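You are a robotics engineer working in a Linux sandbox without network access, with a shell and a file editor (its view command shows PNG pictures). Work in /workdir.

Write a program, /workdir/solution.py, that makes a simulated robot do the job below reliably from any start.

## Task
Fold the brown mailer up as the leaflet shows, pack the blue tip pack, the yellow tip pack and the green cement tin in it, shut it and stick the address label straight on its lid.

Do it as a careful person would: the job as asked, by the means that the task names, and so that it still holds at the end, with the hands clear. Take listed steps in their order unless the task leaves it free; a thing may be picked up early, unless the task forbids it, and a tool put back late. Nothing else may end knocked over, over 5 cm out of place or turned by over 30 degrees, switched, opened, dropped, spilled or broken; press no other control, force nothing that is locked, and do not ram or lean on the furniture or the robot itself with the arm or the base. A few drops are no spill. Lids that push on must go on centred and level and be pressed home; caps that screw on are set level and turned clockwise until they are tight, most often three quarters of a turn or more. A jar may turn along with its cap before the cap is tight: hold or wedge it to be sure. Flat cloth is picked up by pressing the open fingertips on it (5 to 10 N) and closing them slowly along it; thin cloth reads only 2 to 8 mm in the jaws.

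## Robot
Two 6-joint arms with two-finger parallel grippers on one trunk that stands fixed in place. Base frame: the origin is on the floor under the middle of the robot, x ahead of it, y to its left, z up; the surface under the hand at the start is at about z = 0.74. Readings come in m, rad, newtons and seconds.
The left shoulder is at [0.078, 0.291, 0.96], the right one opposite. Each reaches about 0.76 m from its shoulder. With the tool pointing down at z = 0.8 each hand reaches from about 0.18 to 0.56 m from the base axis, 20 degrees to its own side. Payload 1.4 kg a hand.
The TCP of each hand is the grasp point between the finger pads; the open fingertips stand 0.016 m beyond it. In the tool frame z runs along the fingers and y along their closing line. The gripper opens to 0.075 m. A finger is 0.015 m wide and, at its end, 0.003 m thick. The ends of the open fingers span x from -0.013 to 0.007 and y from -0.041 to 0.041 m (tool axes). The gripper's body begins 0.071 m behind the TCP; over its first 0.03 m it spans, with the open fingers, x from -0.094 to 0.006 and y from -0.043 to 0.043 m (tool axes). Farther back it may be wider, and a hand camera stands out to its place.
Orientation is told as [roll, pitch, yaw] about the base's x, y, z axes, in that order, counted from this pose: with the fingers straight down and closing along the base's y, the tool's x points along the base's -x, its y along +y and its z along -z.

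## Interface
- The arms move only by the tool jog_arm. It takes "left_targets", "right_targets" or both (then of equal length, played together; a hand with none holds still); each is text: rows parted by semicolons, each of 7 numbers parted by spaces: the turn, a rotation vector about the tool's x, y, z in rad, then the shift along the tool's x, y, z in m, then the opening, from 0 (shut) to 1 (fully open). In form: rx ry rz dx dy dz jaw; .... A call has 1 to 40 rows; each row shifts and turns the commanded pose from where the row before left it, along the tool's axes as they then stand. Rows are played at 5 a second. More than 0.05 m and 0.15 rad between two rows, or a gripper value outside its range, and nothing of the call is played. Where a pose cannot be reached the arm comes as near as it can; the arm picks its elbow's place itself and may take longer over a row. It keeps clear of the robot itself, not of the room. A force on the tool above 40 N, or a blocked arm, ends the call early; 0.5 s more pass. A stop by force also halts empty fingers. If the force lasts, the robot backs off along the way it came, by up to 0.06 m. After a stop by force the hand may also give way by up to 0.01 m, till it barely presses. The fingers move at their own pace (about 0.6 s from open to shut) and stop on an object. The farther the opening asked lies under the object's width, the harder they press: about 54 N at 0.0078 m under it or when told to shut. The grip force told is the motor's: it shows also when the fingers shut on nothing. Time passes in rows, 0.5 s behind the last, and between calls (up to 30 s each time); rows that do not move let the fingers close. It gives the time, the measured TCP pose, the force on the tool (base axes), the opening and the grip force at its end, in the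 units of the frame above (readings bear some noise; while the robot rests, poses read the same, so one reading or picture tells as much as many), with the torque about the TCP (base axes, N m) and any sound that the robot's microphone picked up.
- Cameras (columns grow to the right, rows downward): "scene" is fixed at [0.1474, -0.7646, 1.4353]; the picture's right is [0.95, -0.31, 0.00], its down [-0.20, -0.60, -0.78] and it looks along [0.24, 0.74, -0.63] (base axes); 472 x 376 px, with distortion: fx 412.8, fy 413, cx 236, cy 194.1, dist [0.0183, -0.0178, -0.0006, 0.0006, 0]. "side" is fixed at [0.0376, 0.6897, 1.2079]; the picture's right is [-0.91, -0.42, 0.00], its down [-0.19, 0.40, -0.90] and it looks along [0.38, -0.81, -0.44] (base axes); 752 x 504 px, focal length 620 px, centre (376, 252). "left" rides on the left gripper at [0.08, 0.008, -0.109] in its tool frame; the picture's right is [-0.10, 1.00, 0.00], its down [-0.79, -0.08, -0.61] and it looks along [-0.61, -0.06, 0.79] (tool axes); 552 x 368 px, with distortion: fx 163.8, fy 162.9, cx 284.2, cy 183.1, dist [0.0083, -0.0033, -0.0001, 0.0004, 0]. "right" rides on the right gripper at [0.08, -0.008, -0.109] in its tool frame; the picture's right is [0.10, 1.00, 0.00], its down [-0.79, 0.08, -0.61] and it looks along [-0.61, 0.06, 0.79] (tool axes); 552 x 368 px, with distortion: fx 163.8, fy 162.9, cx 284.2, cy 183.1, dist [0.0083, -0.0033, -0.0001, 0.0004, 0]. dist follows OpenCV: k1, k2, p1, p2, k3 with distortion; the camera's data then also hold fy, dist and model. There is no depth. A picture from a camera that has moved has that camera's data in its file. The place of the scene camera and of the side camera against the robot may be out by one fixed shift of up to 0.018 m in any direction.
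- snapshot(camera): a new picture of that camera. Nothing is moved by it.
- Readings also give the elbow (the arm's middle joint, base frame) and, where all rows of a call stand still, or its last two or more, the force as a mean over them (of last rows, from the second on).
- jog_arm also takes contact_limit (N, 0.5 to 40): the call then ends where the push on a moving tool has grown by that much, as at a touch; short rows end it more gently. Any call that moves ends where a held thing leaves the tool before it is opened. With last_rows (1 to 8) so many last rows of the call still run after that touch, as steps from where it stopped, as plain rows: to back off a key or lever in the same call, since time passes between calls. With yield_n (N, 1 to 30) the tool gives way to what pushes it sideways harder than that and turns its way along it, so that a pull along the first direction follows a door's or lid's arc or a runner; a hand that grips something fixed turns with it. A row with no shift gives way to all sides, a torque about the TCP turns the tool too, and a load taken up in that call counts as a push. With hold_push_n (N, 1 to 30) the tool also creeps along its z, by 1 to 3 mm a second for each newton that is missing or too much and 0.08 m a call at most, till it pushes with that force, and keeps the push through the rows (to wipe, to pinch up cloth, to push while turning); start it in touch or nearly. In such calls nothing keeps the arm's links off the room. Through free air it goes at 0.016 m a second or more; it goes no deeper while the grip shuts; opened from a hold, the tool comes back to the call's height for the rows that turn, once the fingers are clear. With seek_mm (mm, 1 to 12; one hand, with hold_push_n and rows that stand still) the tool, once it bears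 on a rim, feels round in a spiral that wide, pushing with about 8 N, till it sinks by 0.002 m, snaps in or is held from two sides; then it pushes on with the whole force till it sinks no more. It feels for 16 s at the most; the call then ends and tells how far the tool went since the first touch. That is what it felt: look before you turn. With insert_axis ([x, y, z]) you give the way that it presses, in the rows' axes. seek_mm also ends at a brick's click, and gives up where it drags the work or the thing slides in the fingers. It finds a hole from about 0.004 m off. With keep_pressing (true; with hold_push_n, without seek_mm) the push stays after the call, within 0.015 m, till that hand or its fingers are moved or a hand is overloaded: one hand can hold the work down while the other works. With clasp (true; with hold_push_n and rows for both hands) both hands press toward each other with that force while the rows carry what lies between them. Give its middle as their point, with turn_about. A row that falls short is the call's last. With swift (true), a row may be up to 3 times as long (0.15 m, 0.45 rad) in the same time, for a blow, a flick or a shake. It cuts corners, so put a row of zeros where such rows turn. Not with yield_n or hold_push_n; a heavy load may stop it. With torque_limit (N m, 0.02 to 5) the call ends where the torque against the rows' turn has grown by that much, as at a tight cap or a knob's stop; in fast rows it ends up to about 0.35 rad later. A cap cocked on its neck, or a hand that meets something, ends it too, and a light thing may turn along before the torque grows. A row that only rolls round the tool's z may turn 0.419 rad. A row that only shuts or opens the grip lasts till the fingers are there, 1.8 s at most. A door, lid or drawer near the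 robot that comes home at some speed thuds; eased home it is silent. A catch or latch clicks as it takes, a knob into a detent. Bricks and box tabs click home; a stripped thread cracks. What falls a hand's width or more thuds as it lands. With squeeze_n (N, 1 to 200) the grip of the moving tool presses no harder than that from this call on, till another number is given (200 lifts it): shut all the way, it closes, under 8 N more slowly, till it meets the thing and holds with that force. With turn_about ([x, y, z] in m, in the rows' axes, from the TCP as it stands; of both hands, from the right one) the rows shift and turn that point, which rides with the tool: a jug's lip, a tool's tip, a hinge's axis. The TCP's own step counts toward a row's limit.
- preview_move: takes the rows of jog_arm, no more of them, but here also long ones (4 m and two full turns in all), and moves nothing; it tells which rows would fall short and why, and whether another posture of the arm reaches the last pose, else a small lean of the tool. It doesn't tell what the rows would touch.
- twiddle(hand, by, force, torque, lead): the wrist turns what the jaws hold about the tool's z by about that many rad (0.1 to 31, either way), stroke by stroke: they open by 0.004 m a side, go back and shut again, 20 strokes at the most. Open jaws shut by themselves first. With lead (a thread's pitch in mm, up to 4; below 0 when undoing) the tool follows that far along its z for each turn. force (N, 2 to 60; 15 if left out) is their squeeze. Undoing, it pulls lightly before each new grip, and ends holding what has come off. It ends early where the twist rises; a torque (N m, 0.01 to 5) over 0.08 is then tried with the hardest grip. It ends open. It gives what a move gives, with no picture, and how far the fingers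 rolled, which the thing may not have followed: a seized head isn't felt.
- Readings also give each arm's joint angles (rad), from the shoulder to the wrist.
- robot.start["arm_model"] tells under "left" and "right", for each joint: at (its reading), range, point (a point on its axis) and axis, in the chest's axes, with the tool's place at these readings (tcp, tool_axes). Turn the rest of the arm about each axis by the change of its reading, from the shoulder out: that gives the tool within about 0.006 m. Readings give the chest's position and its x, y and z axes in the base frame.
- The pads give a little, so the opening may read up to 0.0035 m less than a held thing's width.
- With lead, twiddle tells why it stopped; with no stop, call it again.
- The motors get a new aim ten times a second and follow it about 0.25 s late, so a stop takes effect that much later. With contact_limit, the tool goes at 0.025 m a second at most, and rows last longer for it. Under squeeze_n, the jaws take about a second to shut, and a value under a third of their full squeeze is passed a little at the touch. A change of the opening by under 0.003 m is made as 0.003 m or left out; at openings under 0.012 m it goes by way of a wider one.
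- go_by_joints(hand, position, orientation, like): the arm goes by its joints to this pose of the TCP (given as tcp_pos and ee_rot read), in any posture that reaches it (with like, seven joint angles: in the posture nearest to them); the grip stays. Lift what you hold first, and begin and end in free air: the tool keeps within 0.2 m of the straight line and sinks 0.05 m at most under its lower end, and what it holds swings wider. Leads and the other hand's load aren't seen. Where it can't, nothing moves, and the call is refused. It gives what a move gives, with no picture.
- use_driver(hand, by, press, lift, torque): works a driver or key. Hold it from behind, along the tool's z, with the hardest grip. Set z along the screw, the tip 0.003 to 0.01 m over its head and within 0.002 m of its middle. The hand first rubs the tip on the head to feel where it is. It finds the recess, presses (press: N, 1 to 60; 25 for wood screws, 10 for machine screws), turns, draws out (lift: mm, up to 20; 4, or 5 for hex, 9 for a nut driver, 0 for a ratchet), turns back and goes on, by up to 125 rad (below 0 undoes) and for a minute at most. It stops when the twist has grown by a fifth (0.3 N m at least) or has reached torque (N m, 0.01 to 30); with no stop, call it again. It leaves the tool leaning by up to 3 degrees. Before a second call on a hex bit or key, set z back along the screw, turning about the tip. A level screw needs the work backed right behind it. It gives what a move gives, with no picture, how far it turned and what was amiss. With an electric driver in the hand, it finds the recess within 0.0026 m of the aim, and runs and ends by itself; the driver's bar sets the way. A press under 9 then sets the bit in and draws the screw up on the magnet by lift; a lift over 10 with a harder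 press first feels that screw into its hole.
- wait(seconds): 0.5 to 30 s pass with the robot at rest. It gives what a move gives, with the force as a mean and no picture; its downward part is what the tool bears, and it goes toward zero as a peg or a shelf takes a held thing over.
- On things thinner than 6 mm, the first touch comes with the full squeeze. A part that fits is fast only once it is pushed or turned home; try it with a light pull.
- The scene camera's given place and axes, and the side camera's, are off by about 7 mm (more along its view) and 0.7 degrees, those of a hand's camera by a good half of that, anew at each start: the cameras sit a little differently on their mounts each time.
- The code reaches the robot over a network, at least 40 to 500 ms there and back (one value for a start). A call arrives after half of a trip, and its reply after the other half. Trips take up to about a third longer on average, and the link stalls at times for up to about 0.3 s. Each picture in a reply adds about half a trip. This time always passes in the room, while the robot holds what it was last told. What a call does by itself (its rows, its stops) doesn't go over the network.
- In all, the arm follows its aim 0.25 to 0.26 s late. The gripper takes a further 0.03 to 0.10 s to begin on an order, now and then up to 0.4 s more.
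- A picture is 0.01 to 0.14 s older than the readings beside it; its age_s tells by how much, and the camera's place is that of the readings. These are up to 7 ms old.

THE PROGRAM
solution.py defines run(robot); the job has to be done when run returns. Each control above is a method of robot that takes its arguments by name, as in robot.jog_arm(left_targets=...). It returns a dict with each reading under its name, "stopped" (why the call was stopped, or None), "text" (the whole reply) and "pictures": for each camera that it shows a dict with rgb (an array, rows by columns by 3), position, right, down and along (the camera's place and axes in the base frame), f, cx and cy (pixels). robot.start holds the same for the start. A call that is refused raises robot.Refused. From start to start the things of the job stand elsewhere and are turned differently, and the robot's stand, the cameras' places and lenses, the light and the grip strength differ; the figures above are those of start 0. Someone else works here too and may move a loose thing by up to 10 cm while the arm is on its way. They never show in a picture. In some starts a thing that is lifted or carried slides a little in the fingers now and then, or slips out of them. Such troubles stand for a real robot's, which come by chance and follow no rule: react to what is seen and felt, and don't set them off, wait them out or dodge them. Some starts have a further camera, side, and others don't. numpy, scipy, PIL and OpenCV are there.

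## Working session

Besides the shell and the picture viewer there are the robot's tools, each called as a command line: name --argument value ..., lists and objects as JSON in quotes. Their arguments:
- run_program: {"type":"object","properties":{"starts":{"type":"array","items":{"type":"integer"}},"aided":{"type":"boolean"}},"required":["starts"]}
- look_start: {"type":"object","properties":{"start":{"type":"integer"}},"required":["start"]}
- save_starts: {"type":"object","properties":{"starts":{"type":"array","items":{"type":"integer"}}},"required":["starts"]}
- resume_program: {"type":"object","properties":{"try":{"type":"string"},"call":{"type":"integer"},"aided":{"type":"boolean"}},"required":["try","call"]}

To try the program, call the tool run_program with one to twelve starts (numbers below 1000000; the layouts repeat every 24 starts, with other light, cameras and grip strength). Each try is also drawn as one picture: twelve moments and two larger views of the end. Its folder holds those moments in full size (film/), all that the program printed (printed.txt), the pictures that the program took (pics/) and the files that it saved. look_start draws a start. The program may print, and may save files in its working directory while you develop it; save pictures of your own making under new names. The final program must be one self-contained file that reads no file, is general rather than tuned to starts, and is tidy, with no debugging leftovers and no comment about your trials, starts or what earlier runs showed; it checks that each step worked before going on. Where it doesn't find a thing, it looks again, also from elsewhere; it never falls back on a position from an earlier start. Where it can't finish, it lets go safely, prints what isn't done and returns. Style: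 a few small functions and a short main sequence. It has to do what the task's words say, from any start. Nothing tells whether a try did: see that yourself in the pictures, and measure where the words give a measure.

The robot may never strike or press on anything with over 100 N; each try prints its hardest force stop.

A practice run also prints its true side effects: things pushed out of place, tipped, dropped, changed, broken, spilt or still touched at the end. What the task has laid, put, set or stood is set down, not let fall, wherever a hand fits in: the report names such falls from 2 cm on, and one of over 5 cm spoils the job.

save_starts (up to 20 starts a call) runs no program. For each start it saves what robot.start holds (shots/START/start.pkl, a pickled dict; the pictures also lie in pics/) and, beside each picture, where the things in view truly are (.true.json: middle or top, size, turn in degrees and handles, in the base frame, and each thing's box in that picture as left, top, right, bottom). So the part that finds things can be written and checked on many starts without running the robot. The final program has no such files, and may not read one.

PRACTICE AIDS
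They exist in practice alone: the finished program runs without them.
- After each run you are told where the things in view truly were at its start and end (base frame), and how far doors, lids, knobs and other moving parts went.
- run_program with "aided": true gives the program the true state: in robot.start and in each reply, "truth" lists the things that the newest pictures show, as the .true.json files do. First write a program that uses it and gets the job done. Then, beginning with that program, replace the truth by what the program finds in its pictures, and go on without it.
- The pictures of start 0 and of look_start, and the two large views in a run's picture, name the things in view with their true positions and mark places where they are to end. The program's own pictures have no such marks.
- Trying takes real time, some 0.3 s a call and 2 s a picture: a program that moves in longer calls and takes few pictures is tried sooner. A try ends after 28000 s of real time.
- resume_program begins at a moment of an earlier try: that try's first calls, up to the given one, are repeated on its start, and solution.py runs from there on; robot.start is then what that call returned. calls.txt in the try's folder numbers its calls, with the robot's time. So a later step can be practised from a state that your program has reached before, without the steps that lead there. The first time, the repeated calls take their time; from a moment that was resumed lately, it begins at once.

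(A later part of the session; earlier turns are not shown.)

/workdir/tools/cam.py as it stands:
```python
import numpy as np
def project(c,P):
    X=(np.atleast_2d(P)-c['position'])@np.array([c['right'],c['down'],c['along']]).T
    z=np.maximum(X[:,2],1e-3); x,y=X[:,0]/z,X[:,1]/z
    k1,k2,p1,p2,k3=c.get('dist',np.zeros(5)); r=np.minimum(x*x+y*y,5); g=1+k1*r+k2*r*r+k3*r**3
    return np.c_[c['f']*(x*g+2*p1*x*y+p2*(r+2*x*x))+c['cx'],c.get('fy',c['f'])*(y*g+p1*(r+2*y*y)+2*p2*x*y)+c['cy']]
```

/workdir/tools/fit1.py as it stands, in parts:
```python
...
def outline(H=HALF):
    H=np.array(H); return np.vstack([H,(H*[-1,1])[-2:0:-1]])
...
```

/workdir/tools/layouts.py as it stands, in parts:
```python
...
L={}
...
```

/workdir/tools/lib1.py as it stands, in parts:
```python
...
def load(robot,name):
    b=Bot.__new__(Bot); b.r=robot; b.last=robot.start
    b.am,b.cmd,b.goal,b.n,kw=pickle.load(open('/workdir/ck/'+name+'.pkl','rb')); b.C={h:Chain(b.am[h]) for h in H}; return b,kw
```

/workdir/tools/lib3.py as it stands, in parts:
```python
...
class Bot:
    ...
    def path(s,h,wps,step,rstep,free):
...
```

View /workdir/v/m.png

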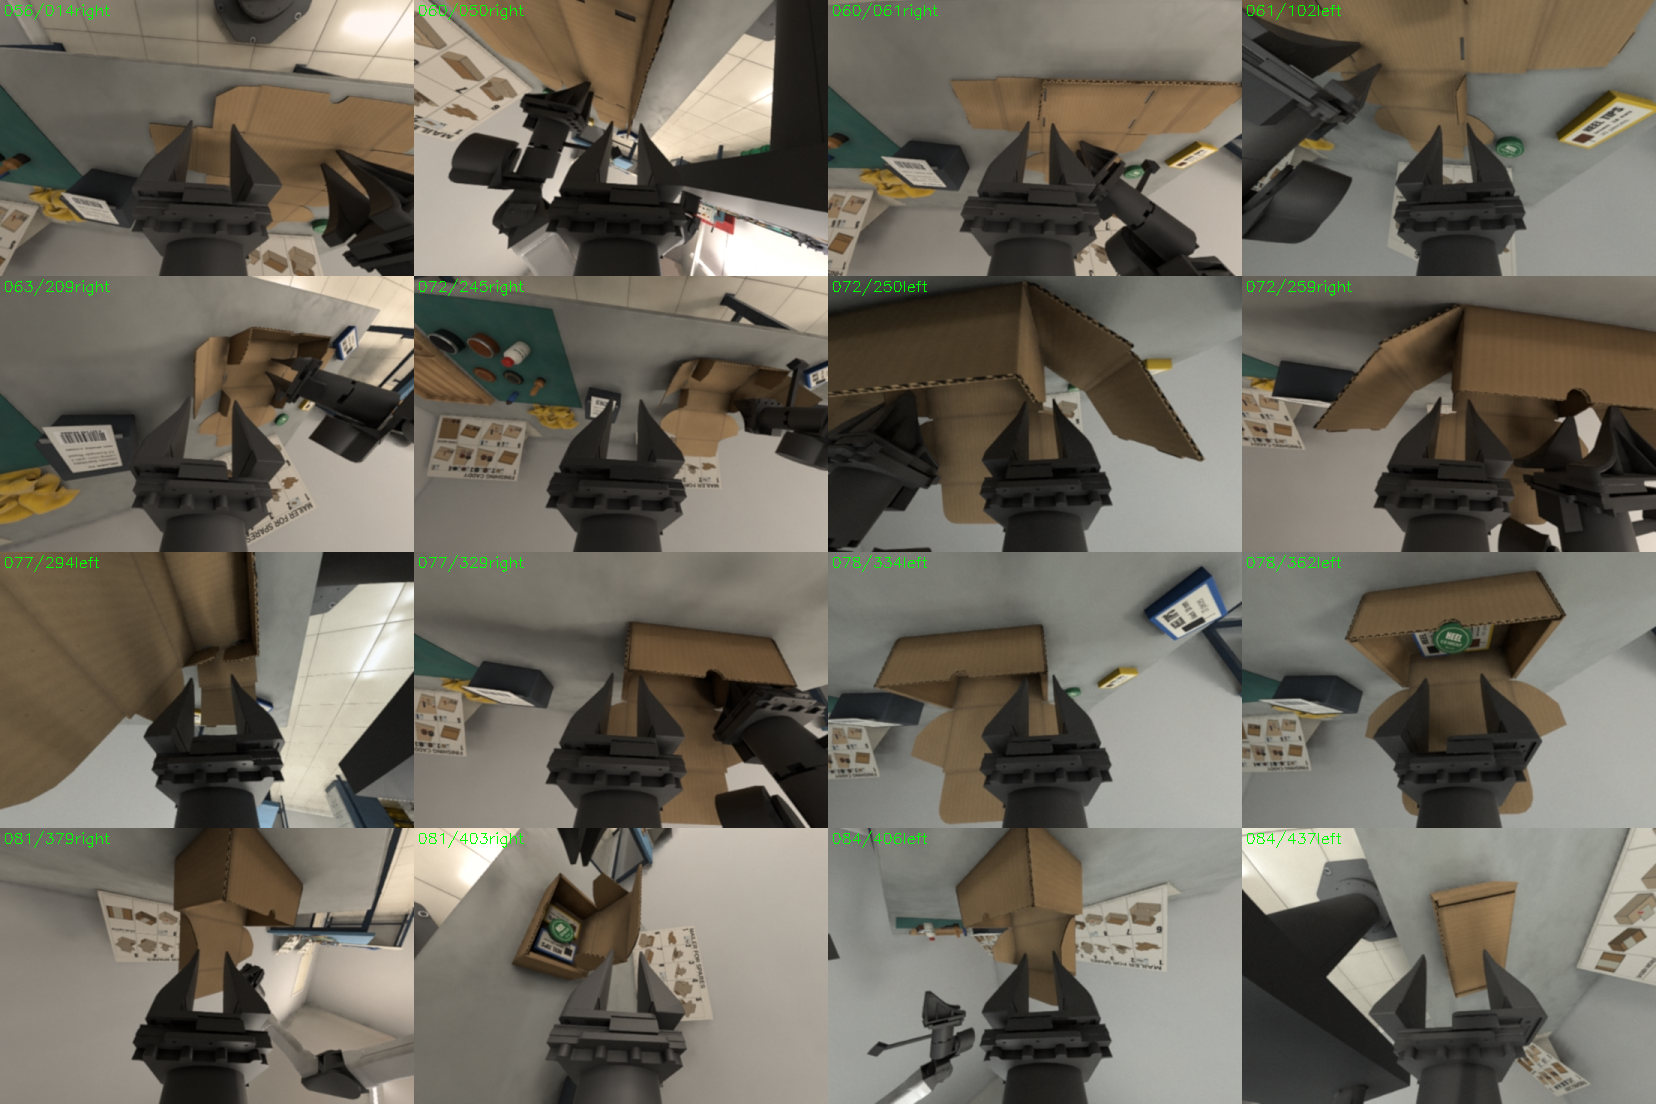

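```bash
cd /workdir; tail -3 runs/088_start11/calls.txt | cut -c1-150; for d in runs/016_start* runs/017_start*; do echo $d $(stat -c %y $d/pics/$(ls $d/pics | head -1) | cut -c12-19) $(stat -c %y $d/pics/$(ls $d/pics | tail -1) | cut -c12-19) $(ls $d/pics/*.png | wc -l); done; python3 - <<'E'
import pickle,glob,os
for r in ('061','063','078'):
    f=sorted(glob.glob(f'/workdir/runs/{r}_start11/views/*.pkl')); t=[os.path.getmtime(x) for x in f]
    c=open(f'/workdir/runs/{r}_start11/calls.txt').read().split('\n'); print(r,f[0][-7:],f[-1][-7:],len(f),round(t[-1]-t[0]),c[int(f[0][-7:-4])][:50],'|',c[-2][:50])
E
python3 - <<'E'
import sys; sys.path.insert(0,'/workdir/tools')
from layouts import *
for s in range(24):
    d=L[s]; m=d['brown mailer']; a=np.radians(m['yaw']); R=np.array([[np.cos(a),-np.sin(a)],[np.sin(a),np.cos(a)]]); P=outline()@R.T+m['centre'][:2]
    f=lambda n:'(%.2f %.2f %4d)'%(*d[n]['centre'][:2],d[n]['yaw']) if n in d else '-'
    print('%2d'%s,f('brown mailer'),'x %.3f %.3f'%(P[:,0].min(),P[:,0].max()),f('blue tip pack'),f('yellow tip pack'),f('green cement tin'),f('address label'))
E
```

```text
477 807.3 s jog_arm
478 807.5 s snapshot
479 808.9 s jog_arm
runs/016_start10 00:00:00 00:00:00 36
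runs/016_start11 00:00:00 00:00:00 36
runs/016_start20 00:00:00 00:00:00 36
runs/017_start0 00:00:00 00:00:00 28
runs/017_start11 00:00:00 00:00:00 28
runs/017_start5 00:00:00 00:00:00 28
061 082.pkl 185.pkl 14 247 83 179.4 s jog_arm | 189 376.8 s jog_arm
063 191.pkl 239.pkl 10 118 192 380.0 s jog_arm | 254 478.4 s jog_arm
078 334.pkl 362.pkl 8 78 335 580.9 s snapshot | 362 651.0 s snapshot
 0 (0.39 -0.08  -34) x 0.154 0.633 (0.25 0.19  -69) (0.38 0.22  100) (0.65 0.21   44) (0.30 -0.39 -101)
 1 (0.32 -0.12 -102) x 0.171 0.633 (0.47 0.06   -6) (0.24 0.21  -55) (0.58 0.11   31) (0.36 -0.48  -68)
 2 (0.36 -0.09  -98) x 0.223 0.677 (0.38 0.24    2) (0.49 0.20   78) (0.65 0.05  116) (0.51 -0.36  -84)
 3 (0.41 -0.13  -81) x 0.264 0.720 (0.63 0.13   15) (0.52 0.13 -113) (0.33 0.17  109) (0.45 -0.47  -85)
 4 (0.40 0.01  -79) x 0.252 0.713 (0.42 0.32   -8) (0.64 0.25  -16) (0.54 0.26    4) (0.34 -0.37  -90)
 5 (0.42 -0.04 -154) x 0.175 0.669 (0.29 0.19 -139) (0.42 0.23 -107) (0.51 0.22  -75) (0.27 -0.39  -78)
 6 (0.43 -0.05  -86) x 0.299 0.746 (0.34 0.24   49) (0.64 0.23  103) (0.71 0.12   29) (0.55 -0.33 -113)
 7 (0.45 -0.05  -83) x 0.308 0.761 (0.74 0.28  151) (0.55 0.29  -36) (0.62 0.18   79) (0.62 -0.38  -65)
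 8 (0.43 -0.10 -111) x 0.267 0.739 (0.39 0.22 -152) (0.56 0.20 -163) (0.68 0.14 -163) (0.48 -0.37 -121)
 9 (0.45 -0.14  -83) x 0.309 0.762 (0.39 0.17   68) (0.67 0.17   11) (0.55 0.12  -38) (0.58 -0.43 -115)
10 (0.34 -0.01  -79) x 0.195 0.656 (0.40 0.28  167) (0.51 0.32   66) (0.62 0.27  -80) (0.55 -0.28 -105)
11 (0.42 -0.00  -98) x 0.280 0.734 (0.37 0.27 -116) (0.55 0.28  166) (0.63 0.18   66) (0.54 -0.37  -99)
12 (0.43 -0.08  -81) x 0.291 0.747 (0.41 0.23  107) (0.59 0.24  104) (0.50 0.23 -135) (0.57 -0.38 -115)
13 (0.39 -0.05  -57) x 0.214 0.687 (0.48 0.27    6) (0.68 0.19  -80) (0.60 0.24 -159) (0.55 -0.37 -109)
14 (0.39 0.03  -65) x 0.226 0.699 (0.46 0.35  115) (0.65 0.33  -21) (0.76 0.34 -170) (0.60 -0.20  -81)
15 (0.41 -0.04  -73) x 0.254 0.723 (0.41 0.30    3) (0.47 0.23   -2) (0.58 0.28 -112) (0.28 -0.30  -68)
16 (0.34 0.04 -104) x 0.193 0.659 (0.49 0.39  175) (0.53 0.25   47) (0.65 0.29  135) (0.39 -0.27  -78)
17 (0.45 0.07 -114) x 0.286 0.759 (0.39 0.32  -45) (0.75 0.35    0) (0.69 0.24 -110) (0.54 -0.33  -97)
18 (0.43 0.02  -90) x 0.303 0.740 (0.57 0.34  121) (0.60 0.21 -170) (0.69 0.35  -35) (0.47 -0.32  -78)
19 (0.34 -0.01 -103) x 0.194 0.658 (0.51 0.20   97) (0.64 0.16 -172) (0.63 0.24  -64) (0.52 -0.43  -83)
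20 (0.36 -0.05  -72) x 0.198 0.669 (0.29 0.29 -166) (0.45 0.29  148) (0.57 0.23  -49) (0.54 -0.31  -99)
21 (0.29 0.05  -82) x 0.145 0.599 (0.41 0.28  114) (0.57 0.22    4) (0.55 0.31  -20) (0.27 -0.39  -87)
22 (0.34 -0.04 -108) x 0.184 0.655 (0.28 0.23  132) (0.46 0.23   24) (0.54 0.13   70) (0.49 -0.34  -86)
23 (0.44 -0.05  -81) x 0.296 0.752 (0.42 0.29  107) (0.52 0.29   -9) (0.56 0.19  162) (0.57 -0.35  -58)
```

```bash
cd /workdir; ls -l --time-style=full-iso runs/016_start*/views.pkl runs/017_start*/views.pkl runs/016_start*/calls.txt | awk '{print $6,$7,$9}'; tail -qn1 runs/016_start*/calls.txt runs/017_start*/calls.txt; cat tools/errm.py; python3 - <<'E'
import pickle,numpy as np
np.set_printoptions(precision=4,suppress=True,linewidth=200)
st=pickle.load(open('/workdir/shots/3/start.pkl','rb')); print(list(st.keys())); 
for c,p in st['pictures'].items(): print(c,{k:(v if k!='rgb' else v.shape) for k,v in p.items()})
m,am,D=pickle.load(open('/workdir/runs/017_start0/views.pkl','rb')); print(len(D),D[0][0],list(D[0][1].keys()))
print([s for s in range(24) if 'side' in pickle.load(open(f'/workdir/shots/{s}/start.pkl','rb'))['pictures']])
E
```

```text
1970-01-01 00:00:00.000000000 runs/016_start10/calls.txt
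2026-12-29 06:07:01.127966937 runs/016_start10/views.pkl
1970-01-01 00:00:00.000000000 runs/016_start11/calls.txt
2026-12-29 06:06:42.927967754 runs/016_start11/views.pkl
1970-01-01 00:00:00.000000000 runs/016_start20/calls.txt
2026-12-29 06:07:03.179966845 runs/016_start20/views.pkl
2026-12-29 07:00:29.943822832 runs/017_start0/views.pkl
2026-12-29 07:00:28.263822908 runs/017_start11/views.pkl
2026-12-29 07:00:22.323823175 runs/017_start5/views.pkl
68 166.9 s snapshot
68 148.8 s snapshot
68 178.3 s snapshot
76 114.7 s snapshot
76 110.2 s snapshot
76 105.5 s snapshot
from fit1 import *
np.set_printoptions(precision=2,suppress=True,linewidth=200)
F=pickle.load(open('/workdir/ck/fits.pkl','rb'))
def data():
  for s in F:
    m,am,D=pickle.load(open(f'/workdir/runs/{s}/views.pkl','rb'))
    for hh in('left','right'):
        C=Chain(am[hh]); rows=[]
        for (h,r,c),(x,A,e,ok) in zip(D,F[s]):
            if h!=hh: continue
            q=np.array(r[h+'_joint angles'])[IDX]; p,R,P,Ax,Fr=C.frames(q); pc=c['position']
            rows.append(dict(q=q,p=p,R=R,P=P,Ax=Ax,pc=pc,x=x,A=A,J=np.vstack([np.cross(Ax,pc-P).T,Ax.T]),r=r,h=h,c=c,Fr=Fr))
        yield s,hh,rows
def sk(v): return np.array([[0,-v[2],v[1]],[v[2],0,-v[0]],[-v[1],v[0],0]])
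def grav(d):
    P,A=d['P'],d['Ax']; ms=[(1.2,(P[1]+P[2])/2,1),(1.0,(P[2]+P[3])/2,2),(.45,P[4],3),(.4,P[5],4),(.8,d['p']+d['R']@[-.03,0,-.09],5)]
    return np.array([sum(np.cross(c-P[i],[0,0,-9.81*m])@A[i] for m,c,k in ms if k>=i) for i in range(6)])
def blocks(d):
    Z=np.zeros((3,3)); J=d['J']; q=d['q']
    return dict(off=(J,.03),cam=(np.block([[d['R'],Z],[Z,d['R']]]),[.003]*3+[.006]*3),
      base=(np.block([[np.eye(3),-sk(d['pc']-d['P'][0])],[Z,np.eye(3)]]),[.003]*3+[.01]*3),
      grav=(J*grav(d),.01),lin=(J*(q-[0,.7,1.6,1,1.57,0]),.02),sq=(J*(q-[0,.7,1.6,1,1.57,0])**2,.02),sg=(J*np.tanh(grav(d)/.1),.01))
def fit(rows,names,show=False):
    B=[np.hstack([blocks(d)[n][0] for n in names]) for d in rows]; sg=np.concatenate([np.ones(6)*blocks(rows[0])[n][1] for n in names])
    Ws=[np.linalg.inv(np.linalg.inv(d['A'])+np.diag([.0005]*3+[.002]*3)**2) for d in rows]
    def sol(I): return np.linalg.solve(sum(B[i].T@Ws[i]@B[i] for i in I)+np.diag(sg**-2.),sum(B[i].T@Ws[i]@rows[i]['x'] for i in I))
    n=len(rows); th=sol(range(n)); E=[]
    for i,d in enumerate(rows):
        e=d['x']-B[i]@sol([j for j in range(n) if j!=i]); E.append(np.r_[(e[:3]+np.cross(e[3:],d['p']-d['pc']))*1e3,np.degrees(e[3:])])
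    return th,np.array(E)
if __name__=='__main__':
  DD=list(data())
  for names in (['off'],['off','cam'],['off','cam','base'],['off','cam','grav'],['off','cam','lin'],['off','cam','sg'],['off','cam','base','grav','lin'],['off','cam','base','grav','lin','sq','sg']):
    E=np.vstack([fit(r,names)[1] for s,h,r in DD]); print(names,1.48*np.median(abs(E),0))
  for s,h,r in DD:
    th,E=fit(r,['off','cam','grav']); print(s,h,np.degrees(th[:6]),th[6:9]*1e3,np.degrees(th[9:12]),np.degrees(th[12:]))
    print('   tip err',np.array([(d['x'][:3]+np.cross(d['x'][3:],d['p']-d['pc']))*1e3 for d in r]).mean(0),np.array([(d['x'][:3]+np.cross(d['x'][3:],d['p']-d['pc']))*1e3 for d in r]).std(0))
['stopped', 'text', 't', 'left_tcp_pos', 'left_ee_rot', 'left_wrist_force', 'left_ft_torque', 'left_width', 'left_finger_force', 'left_joint angles', 'left_elbow', 'right_tcp_pos', 'right_ee_rot', 'right_wrist_force', 'right_ft_torque', 'right_width', 'right_finger_force', 'right_joint angles', 'right_elbow', 'chest position', 'chest axes', 'pictures', 'arm_model']
scene {'position': array([0.3576, 0.5035, 1.6635]), 'right': array([-0.989 , -0.1482,  0.    ]), 'down': array([-0.1158,  0.7726, -0.6243]), 'along': array([ 0.0925, -0.6174, -0.7812]), 'f': 392.4, 'cx': 236.0, 'cy': 194.1, 'fy': 392.5, 'dist': array([ 0.0183, -0.0178, -0.0006,  0.0006,  0.    ]), 'model': 'radial', 'age_s': 0.101, 'rgb': (376, 472, 3)}
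right {'position': array([ 0.2123, -0.1691,  1.0899]), 'right': array([-0.0967,  0.9953,  0.0058]), 'down': array([0.7861, 0.0729, 0.6139]), 'along': array([ 0.6106,  0.0638, -0.7894]), 'f': 163.8, 'cx': 284.2, 'cy': 183.1, 'fy': 162.9, 'dist': array([ 0.0083, -0.0033, -0.0001,  0.0004,  0.    ]), 'model': 'radial', 'age_s': 0.047, 'rgb': (368, 552, 3)}
left {'position': array([0.2026, 0.4408, 1.0978]), 'right': array([0.0925, 0.9955, 0.0185]), 'down': array([ 0.7862, -0.0844,  0.6123]), 'along': array([ 0.6111, -0.0422, -0.7905]), 'f': 163.8, 'cx': 284.2, 'cy': 183.1, 'fy': 162.9, 'dist': array([ 0.0083, -0.0033, -0.0001,  0.0004,  0.    ]), 'model': 'radial', 'age_s': 0.029, 'rgb': (368, 552, 3)}
side {'position': array([-0.0895, -0.7431,  1.2456]), 'right': array([ 0.7968, -0.6042,  0.    ]), 'down': array([-0.2543, -0.3353, -0.9071]), 'along': array([ 0.5481,  0.7228, -0.4208]), 'f': 616.8, 'cx': 376.0, 'cy': 252.0, 'age_s': 0.082, 'rgb': (504, 752, 3)}
24 left ['stopped', 'text', 't', 'left_tcp_pos', 'left_ee_rot', 'left_wrist_force', 'left_ft_torque', 'left_width', 'left_finger_force', 'left_joint angles', 'left_elbow', 'right_tcp_pos', 'right_ee_rot', 'right_wrist_force', 'right_ft_torque', 'right_width', 'right_finger_force', 'right_joint angles', 'right_elbow', "left joints allow a turn about the tool's z of", 'chest position', 'chest axes']
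[0, 1, 2, 3, 4, 5, 6, 7, 8, 9, 10, 11, 12, 13, 14, 15, 16, 17, 18, 19, 20, 21, 22, 23]
```

```bash
cd /workdir
cat > tools/col.py <<'E'
import sys; sys.path.insert(0,'/workdir/tools')
from layouts import *
from cam import project
np.set_printoptions(precision=2,suppress=True,linewidth=200)
rows=[]
for s in range(24):
    st=pickle.load(open(f'/workdir/shots/{s}/start.pkl','rb')); m=L[s]['brown mailer']; a=np.radians(m['yaw']); R=np.array([[np.cos(a),-np.sin(a)],[np.sin(a),np.cos(a)]])
    g=np.array([(u,v) for u in np.linspace(-.07,.07,15) for v in np.linspace(-.1,.27,30)]); o=np.array([(u*k,v) for k in(1,-1) for u in np.linspace(.18,.24,8) for v in list(np.linspace(.1,.25,10))])
    out=[]
    for c in('scene','side','left','right'):
        p=st['pictures'][c]; im=cv2.blur(p['rgb'].astype('f4'),(3,3))
        r=[]
        for q in g,o:
            px=np.round(project(p,np.c_[q@R.T+m['centre'][:2],np.full(len(q),.742)])).astype(int); ok=(px>=0).all(1)&(px<im.shape[1::-1]).all(1); col=im[px[ok,1],px[ok,0]]
            ch=(col[:,0]-col[:,2])/col.sum(1); v=col.mean(1)
            k=(ch>.1) if q is g else (v>70)&(abs(ch)<.09)
            r+=[np.median(ch[k]),np.median((col[k,1]*2-col[k,0]-col[k,2])/col[k].sum(1)),np.median(v[k])] if k.sum()>10 else [np.nan]*3
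        if c in('left','right'): r+=[np.percentile(im[225:260,200:370].mean(2),[50,90])[1]]
        else: r+=[np.nan]
        out.append(r)
    rows.append(out)
A=np.array(rows)
for i,c in enumerate(('scene','side','left','right')):
    print(c); print(np.nanpercentile(A[:,i],[0,10,50,90,100],axis=0))
print(np.nanpercentile(A[...,0]-A[...,3],[0,10,50,90,100]))
E
python3 tools/col.py 2>/dev/null
```

```text
scene
[[  0.12  -0.    81.63  -0.03  -0.01  93.48    nan]
 [  0.13   0.01  93.57  -0.02  -0.    99.37    nan]
 [  0.16   0.01 108.82   0.01   0.01 116.46    nan]
 [  0.18   0.03 126.88   0.03   0.02 142.69    nan]
 [  0.18   0.04 133.89   0.03   0.03 162.81    nan]]
side
[[  0.12   0.    84.59  -0.03  -0.01  94.96    nan]
 [  0.13   0.    96.71  -0.02   0.   104.02    nan]
 [  0.15   0.01 110.31   0.01   0.01 119.83    nan]
 [  0.18   0.02 125.19   0.03   0.02 140.17    nan]
 [  0.18   0.03 142.89   0.03   0.02 170.7     nan]]
left
[[  0.12  -0.    74.44  -0.03  -0.    88.04 105.5 ]
 [  0.14   0.    86.96  -0.01   0.    92.17 117.79]
 [  0.16   0.02 102.93   0.01   0.01 105.42 140.5 ]
 [  0.18   0.03 135.2    0.03   0.02 142.81 172.99]
 [  0.2    0.03 160.63   0.04   0.03 170.04 198.3 ]]
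right
[[  0.1   -0.01  83.96  -0.05  -0.    77.69  92.81]
 [  0.14  -0.    88.42  -0.01  -0.    93.71 109.6 ]
 [  0.16   0.02 107.81   0.01   0.01 112.31 142.84]
 [  0.18   0.03 129.84   0.03   0.02 140.78 173.63]
 [  0.19   0.03 145.46   0.04   0.02 182.74 186.89]]
[0.14 0.14 0.15 0.15 0.16]
```

```bash
cd /workdir; cat > tools/crops.py <<'E'
import sys; sys.path.insert(0,'/workdir/tools')
from layouts import *
from cam import project
rows=[]
for s in (0,3,7,9,14,16,19,21):
    st=pickle.load(open(f'/workdir/shots/{s}/start.pkl','rb')); row=[]
    for n,cams in (('blue tip pack',('left','scene')),('yellow tip pack',('left','side')),('green cement tin',('left','scene')),('address label',('right','scene','side'))):
        for c in cams:
            p=st['pictures'][c]; C=np.array(L[s][n]['centre']); px=project(p,C)[0]; d=(C-p['position'])@p['along']; r=p['f']*(.11 if 'label' in n else .06)/d
            k=140/(2*r); M=np.array([[k,0,70-k*px[0]],[0,k,70-k*px[1]]]); row.append(cv2.warpAffine(np.ascontiguousarray(p['rgb'][...,::-1]),M,(140,140),flags=cv2.INTER_CUBIC))
    rows.append(np.hstack(row))
cv2.imwrite('/workdir/v/m.png',np.vstack(rows))
E
python3 tools/crops.py
```

```text
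(no output)
```

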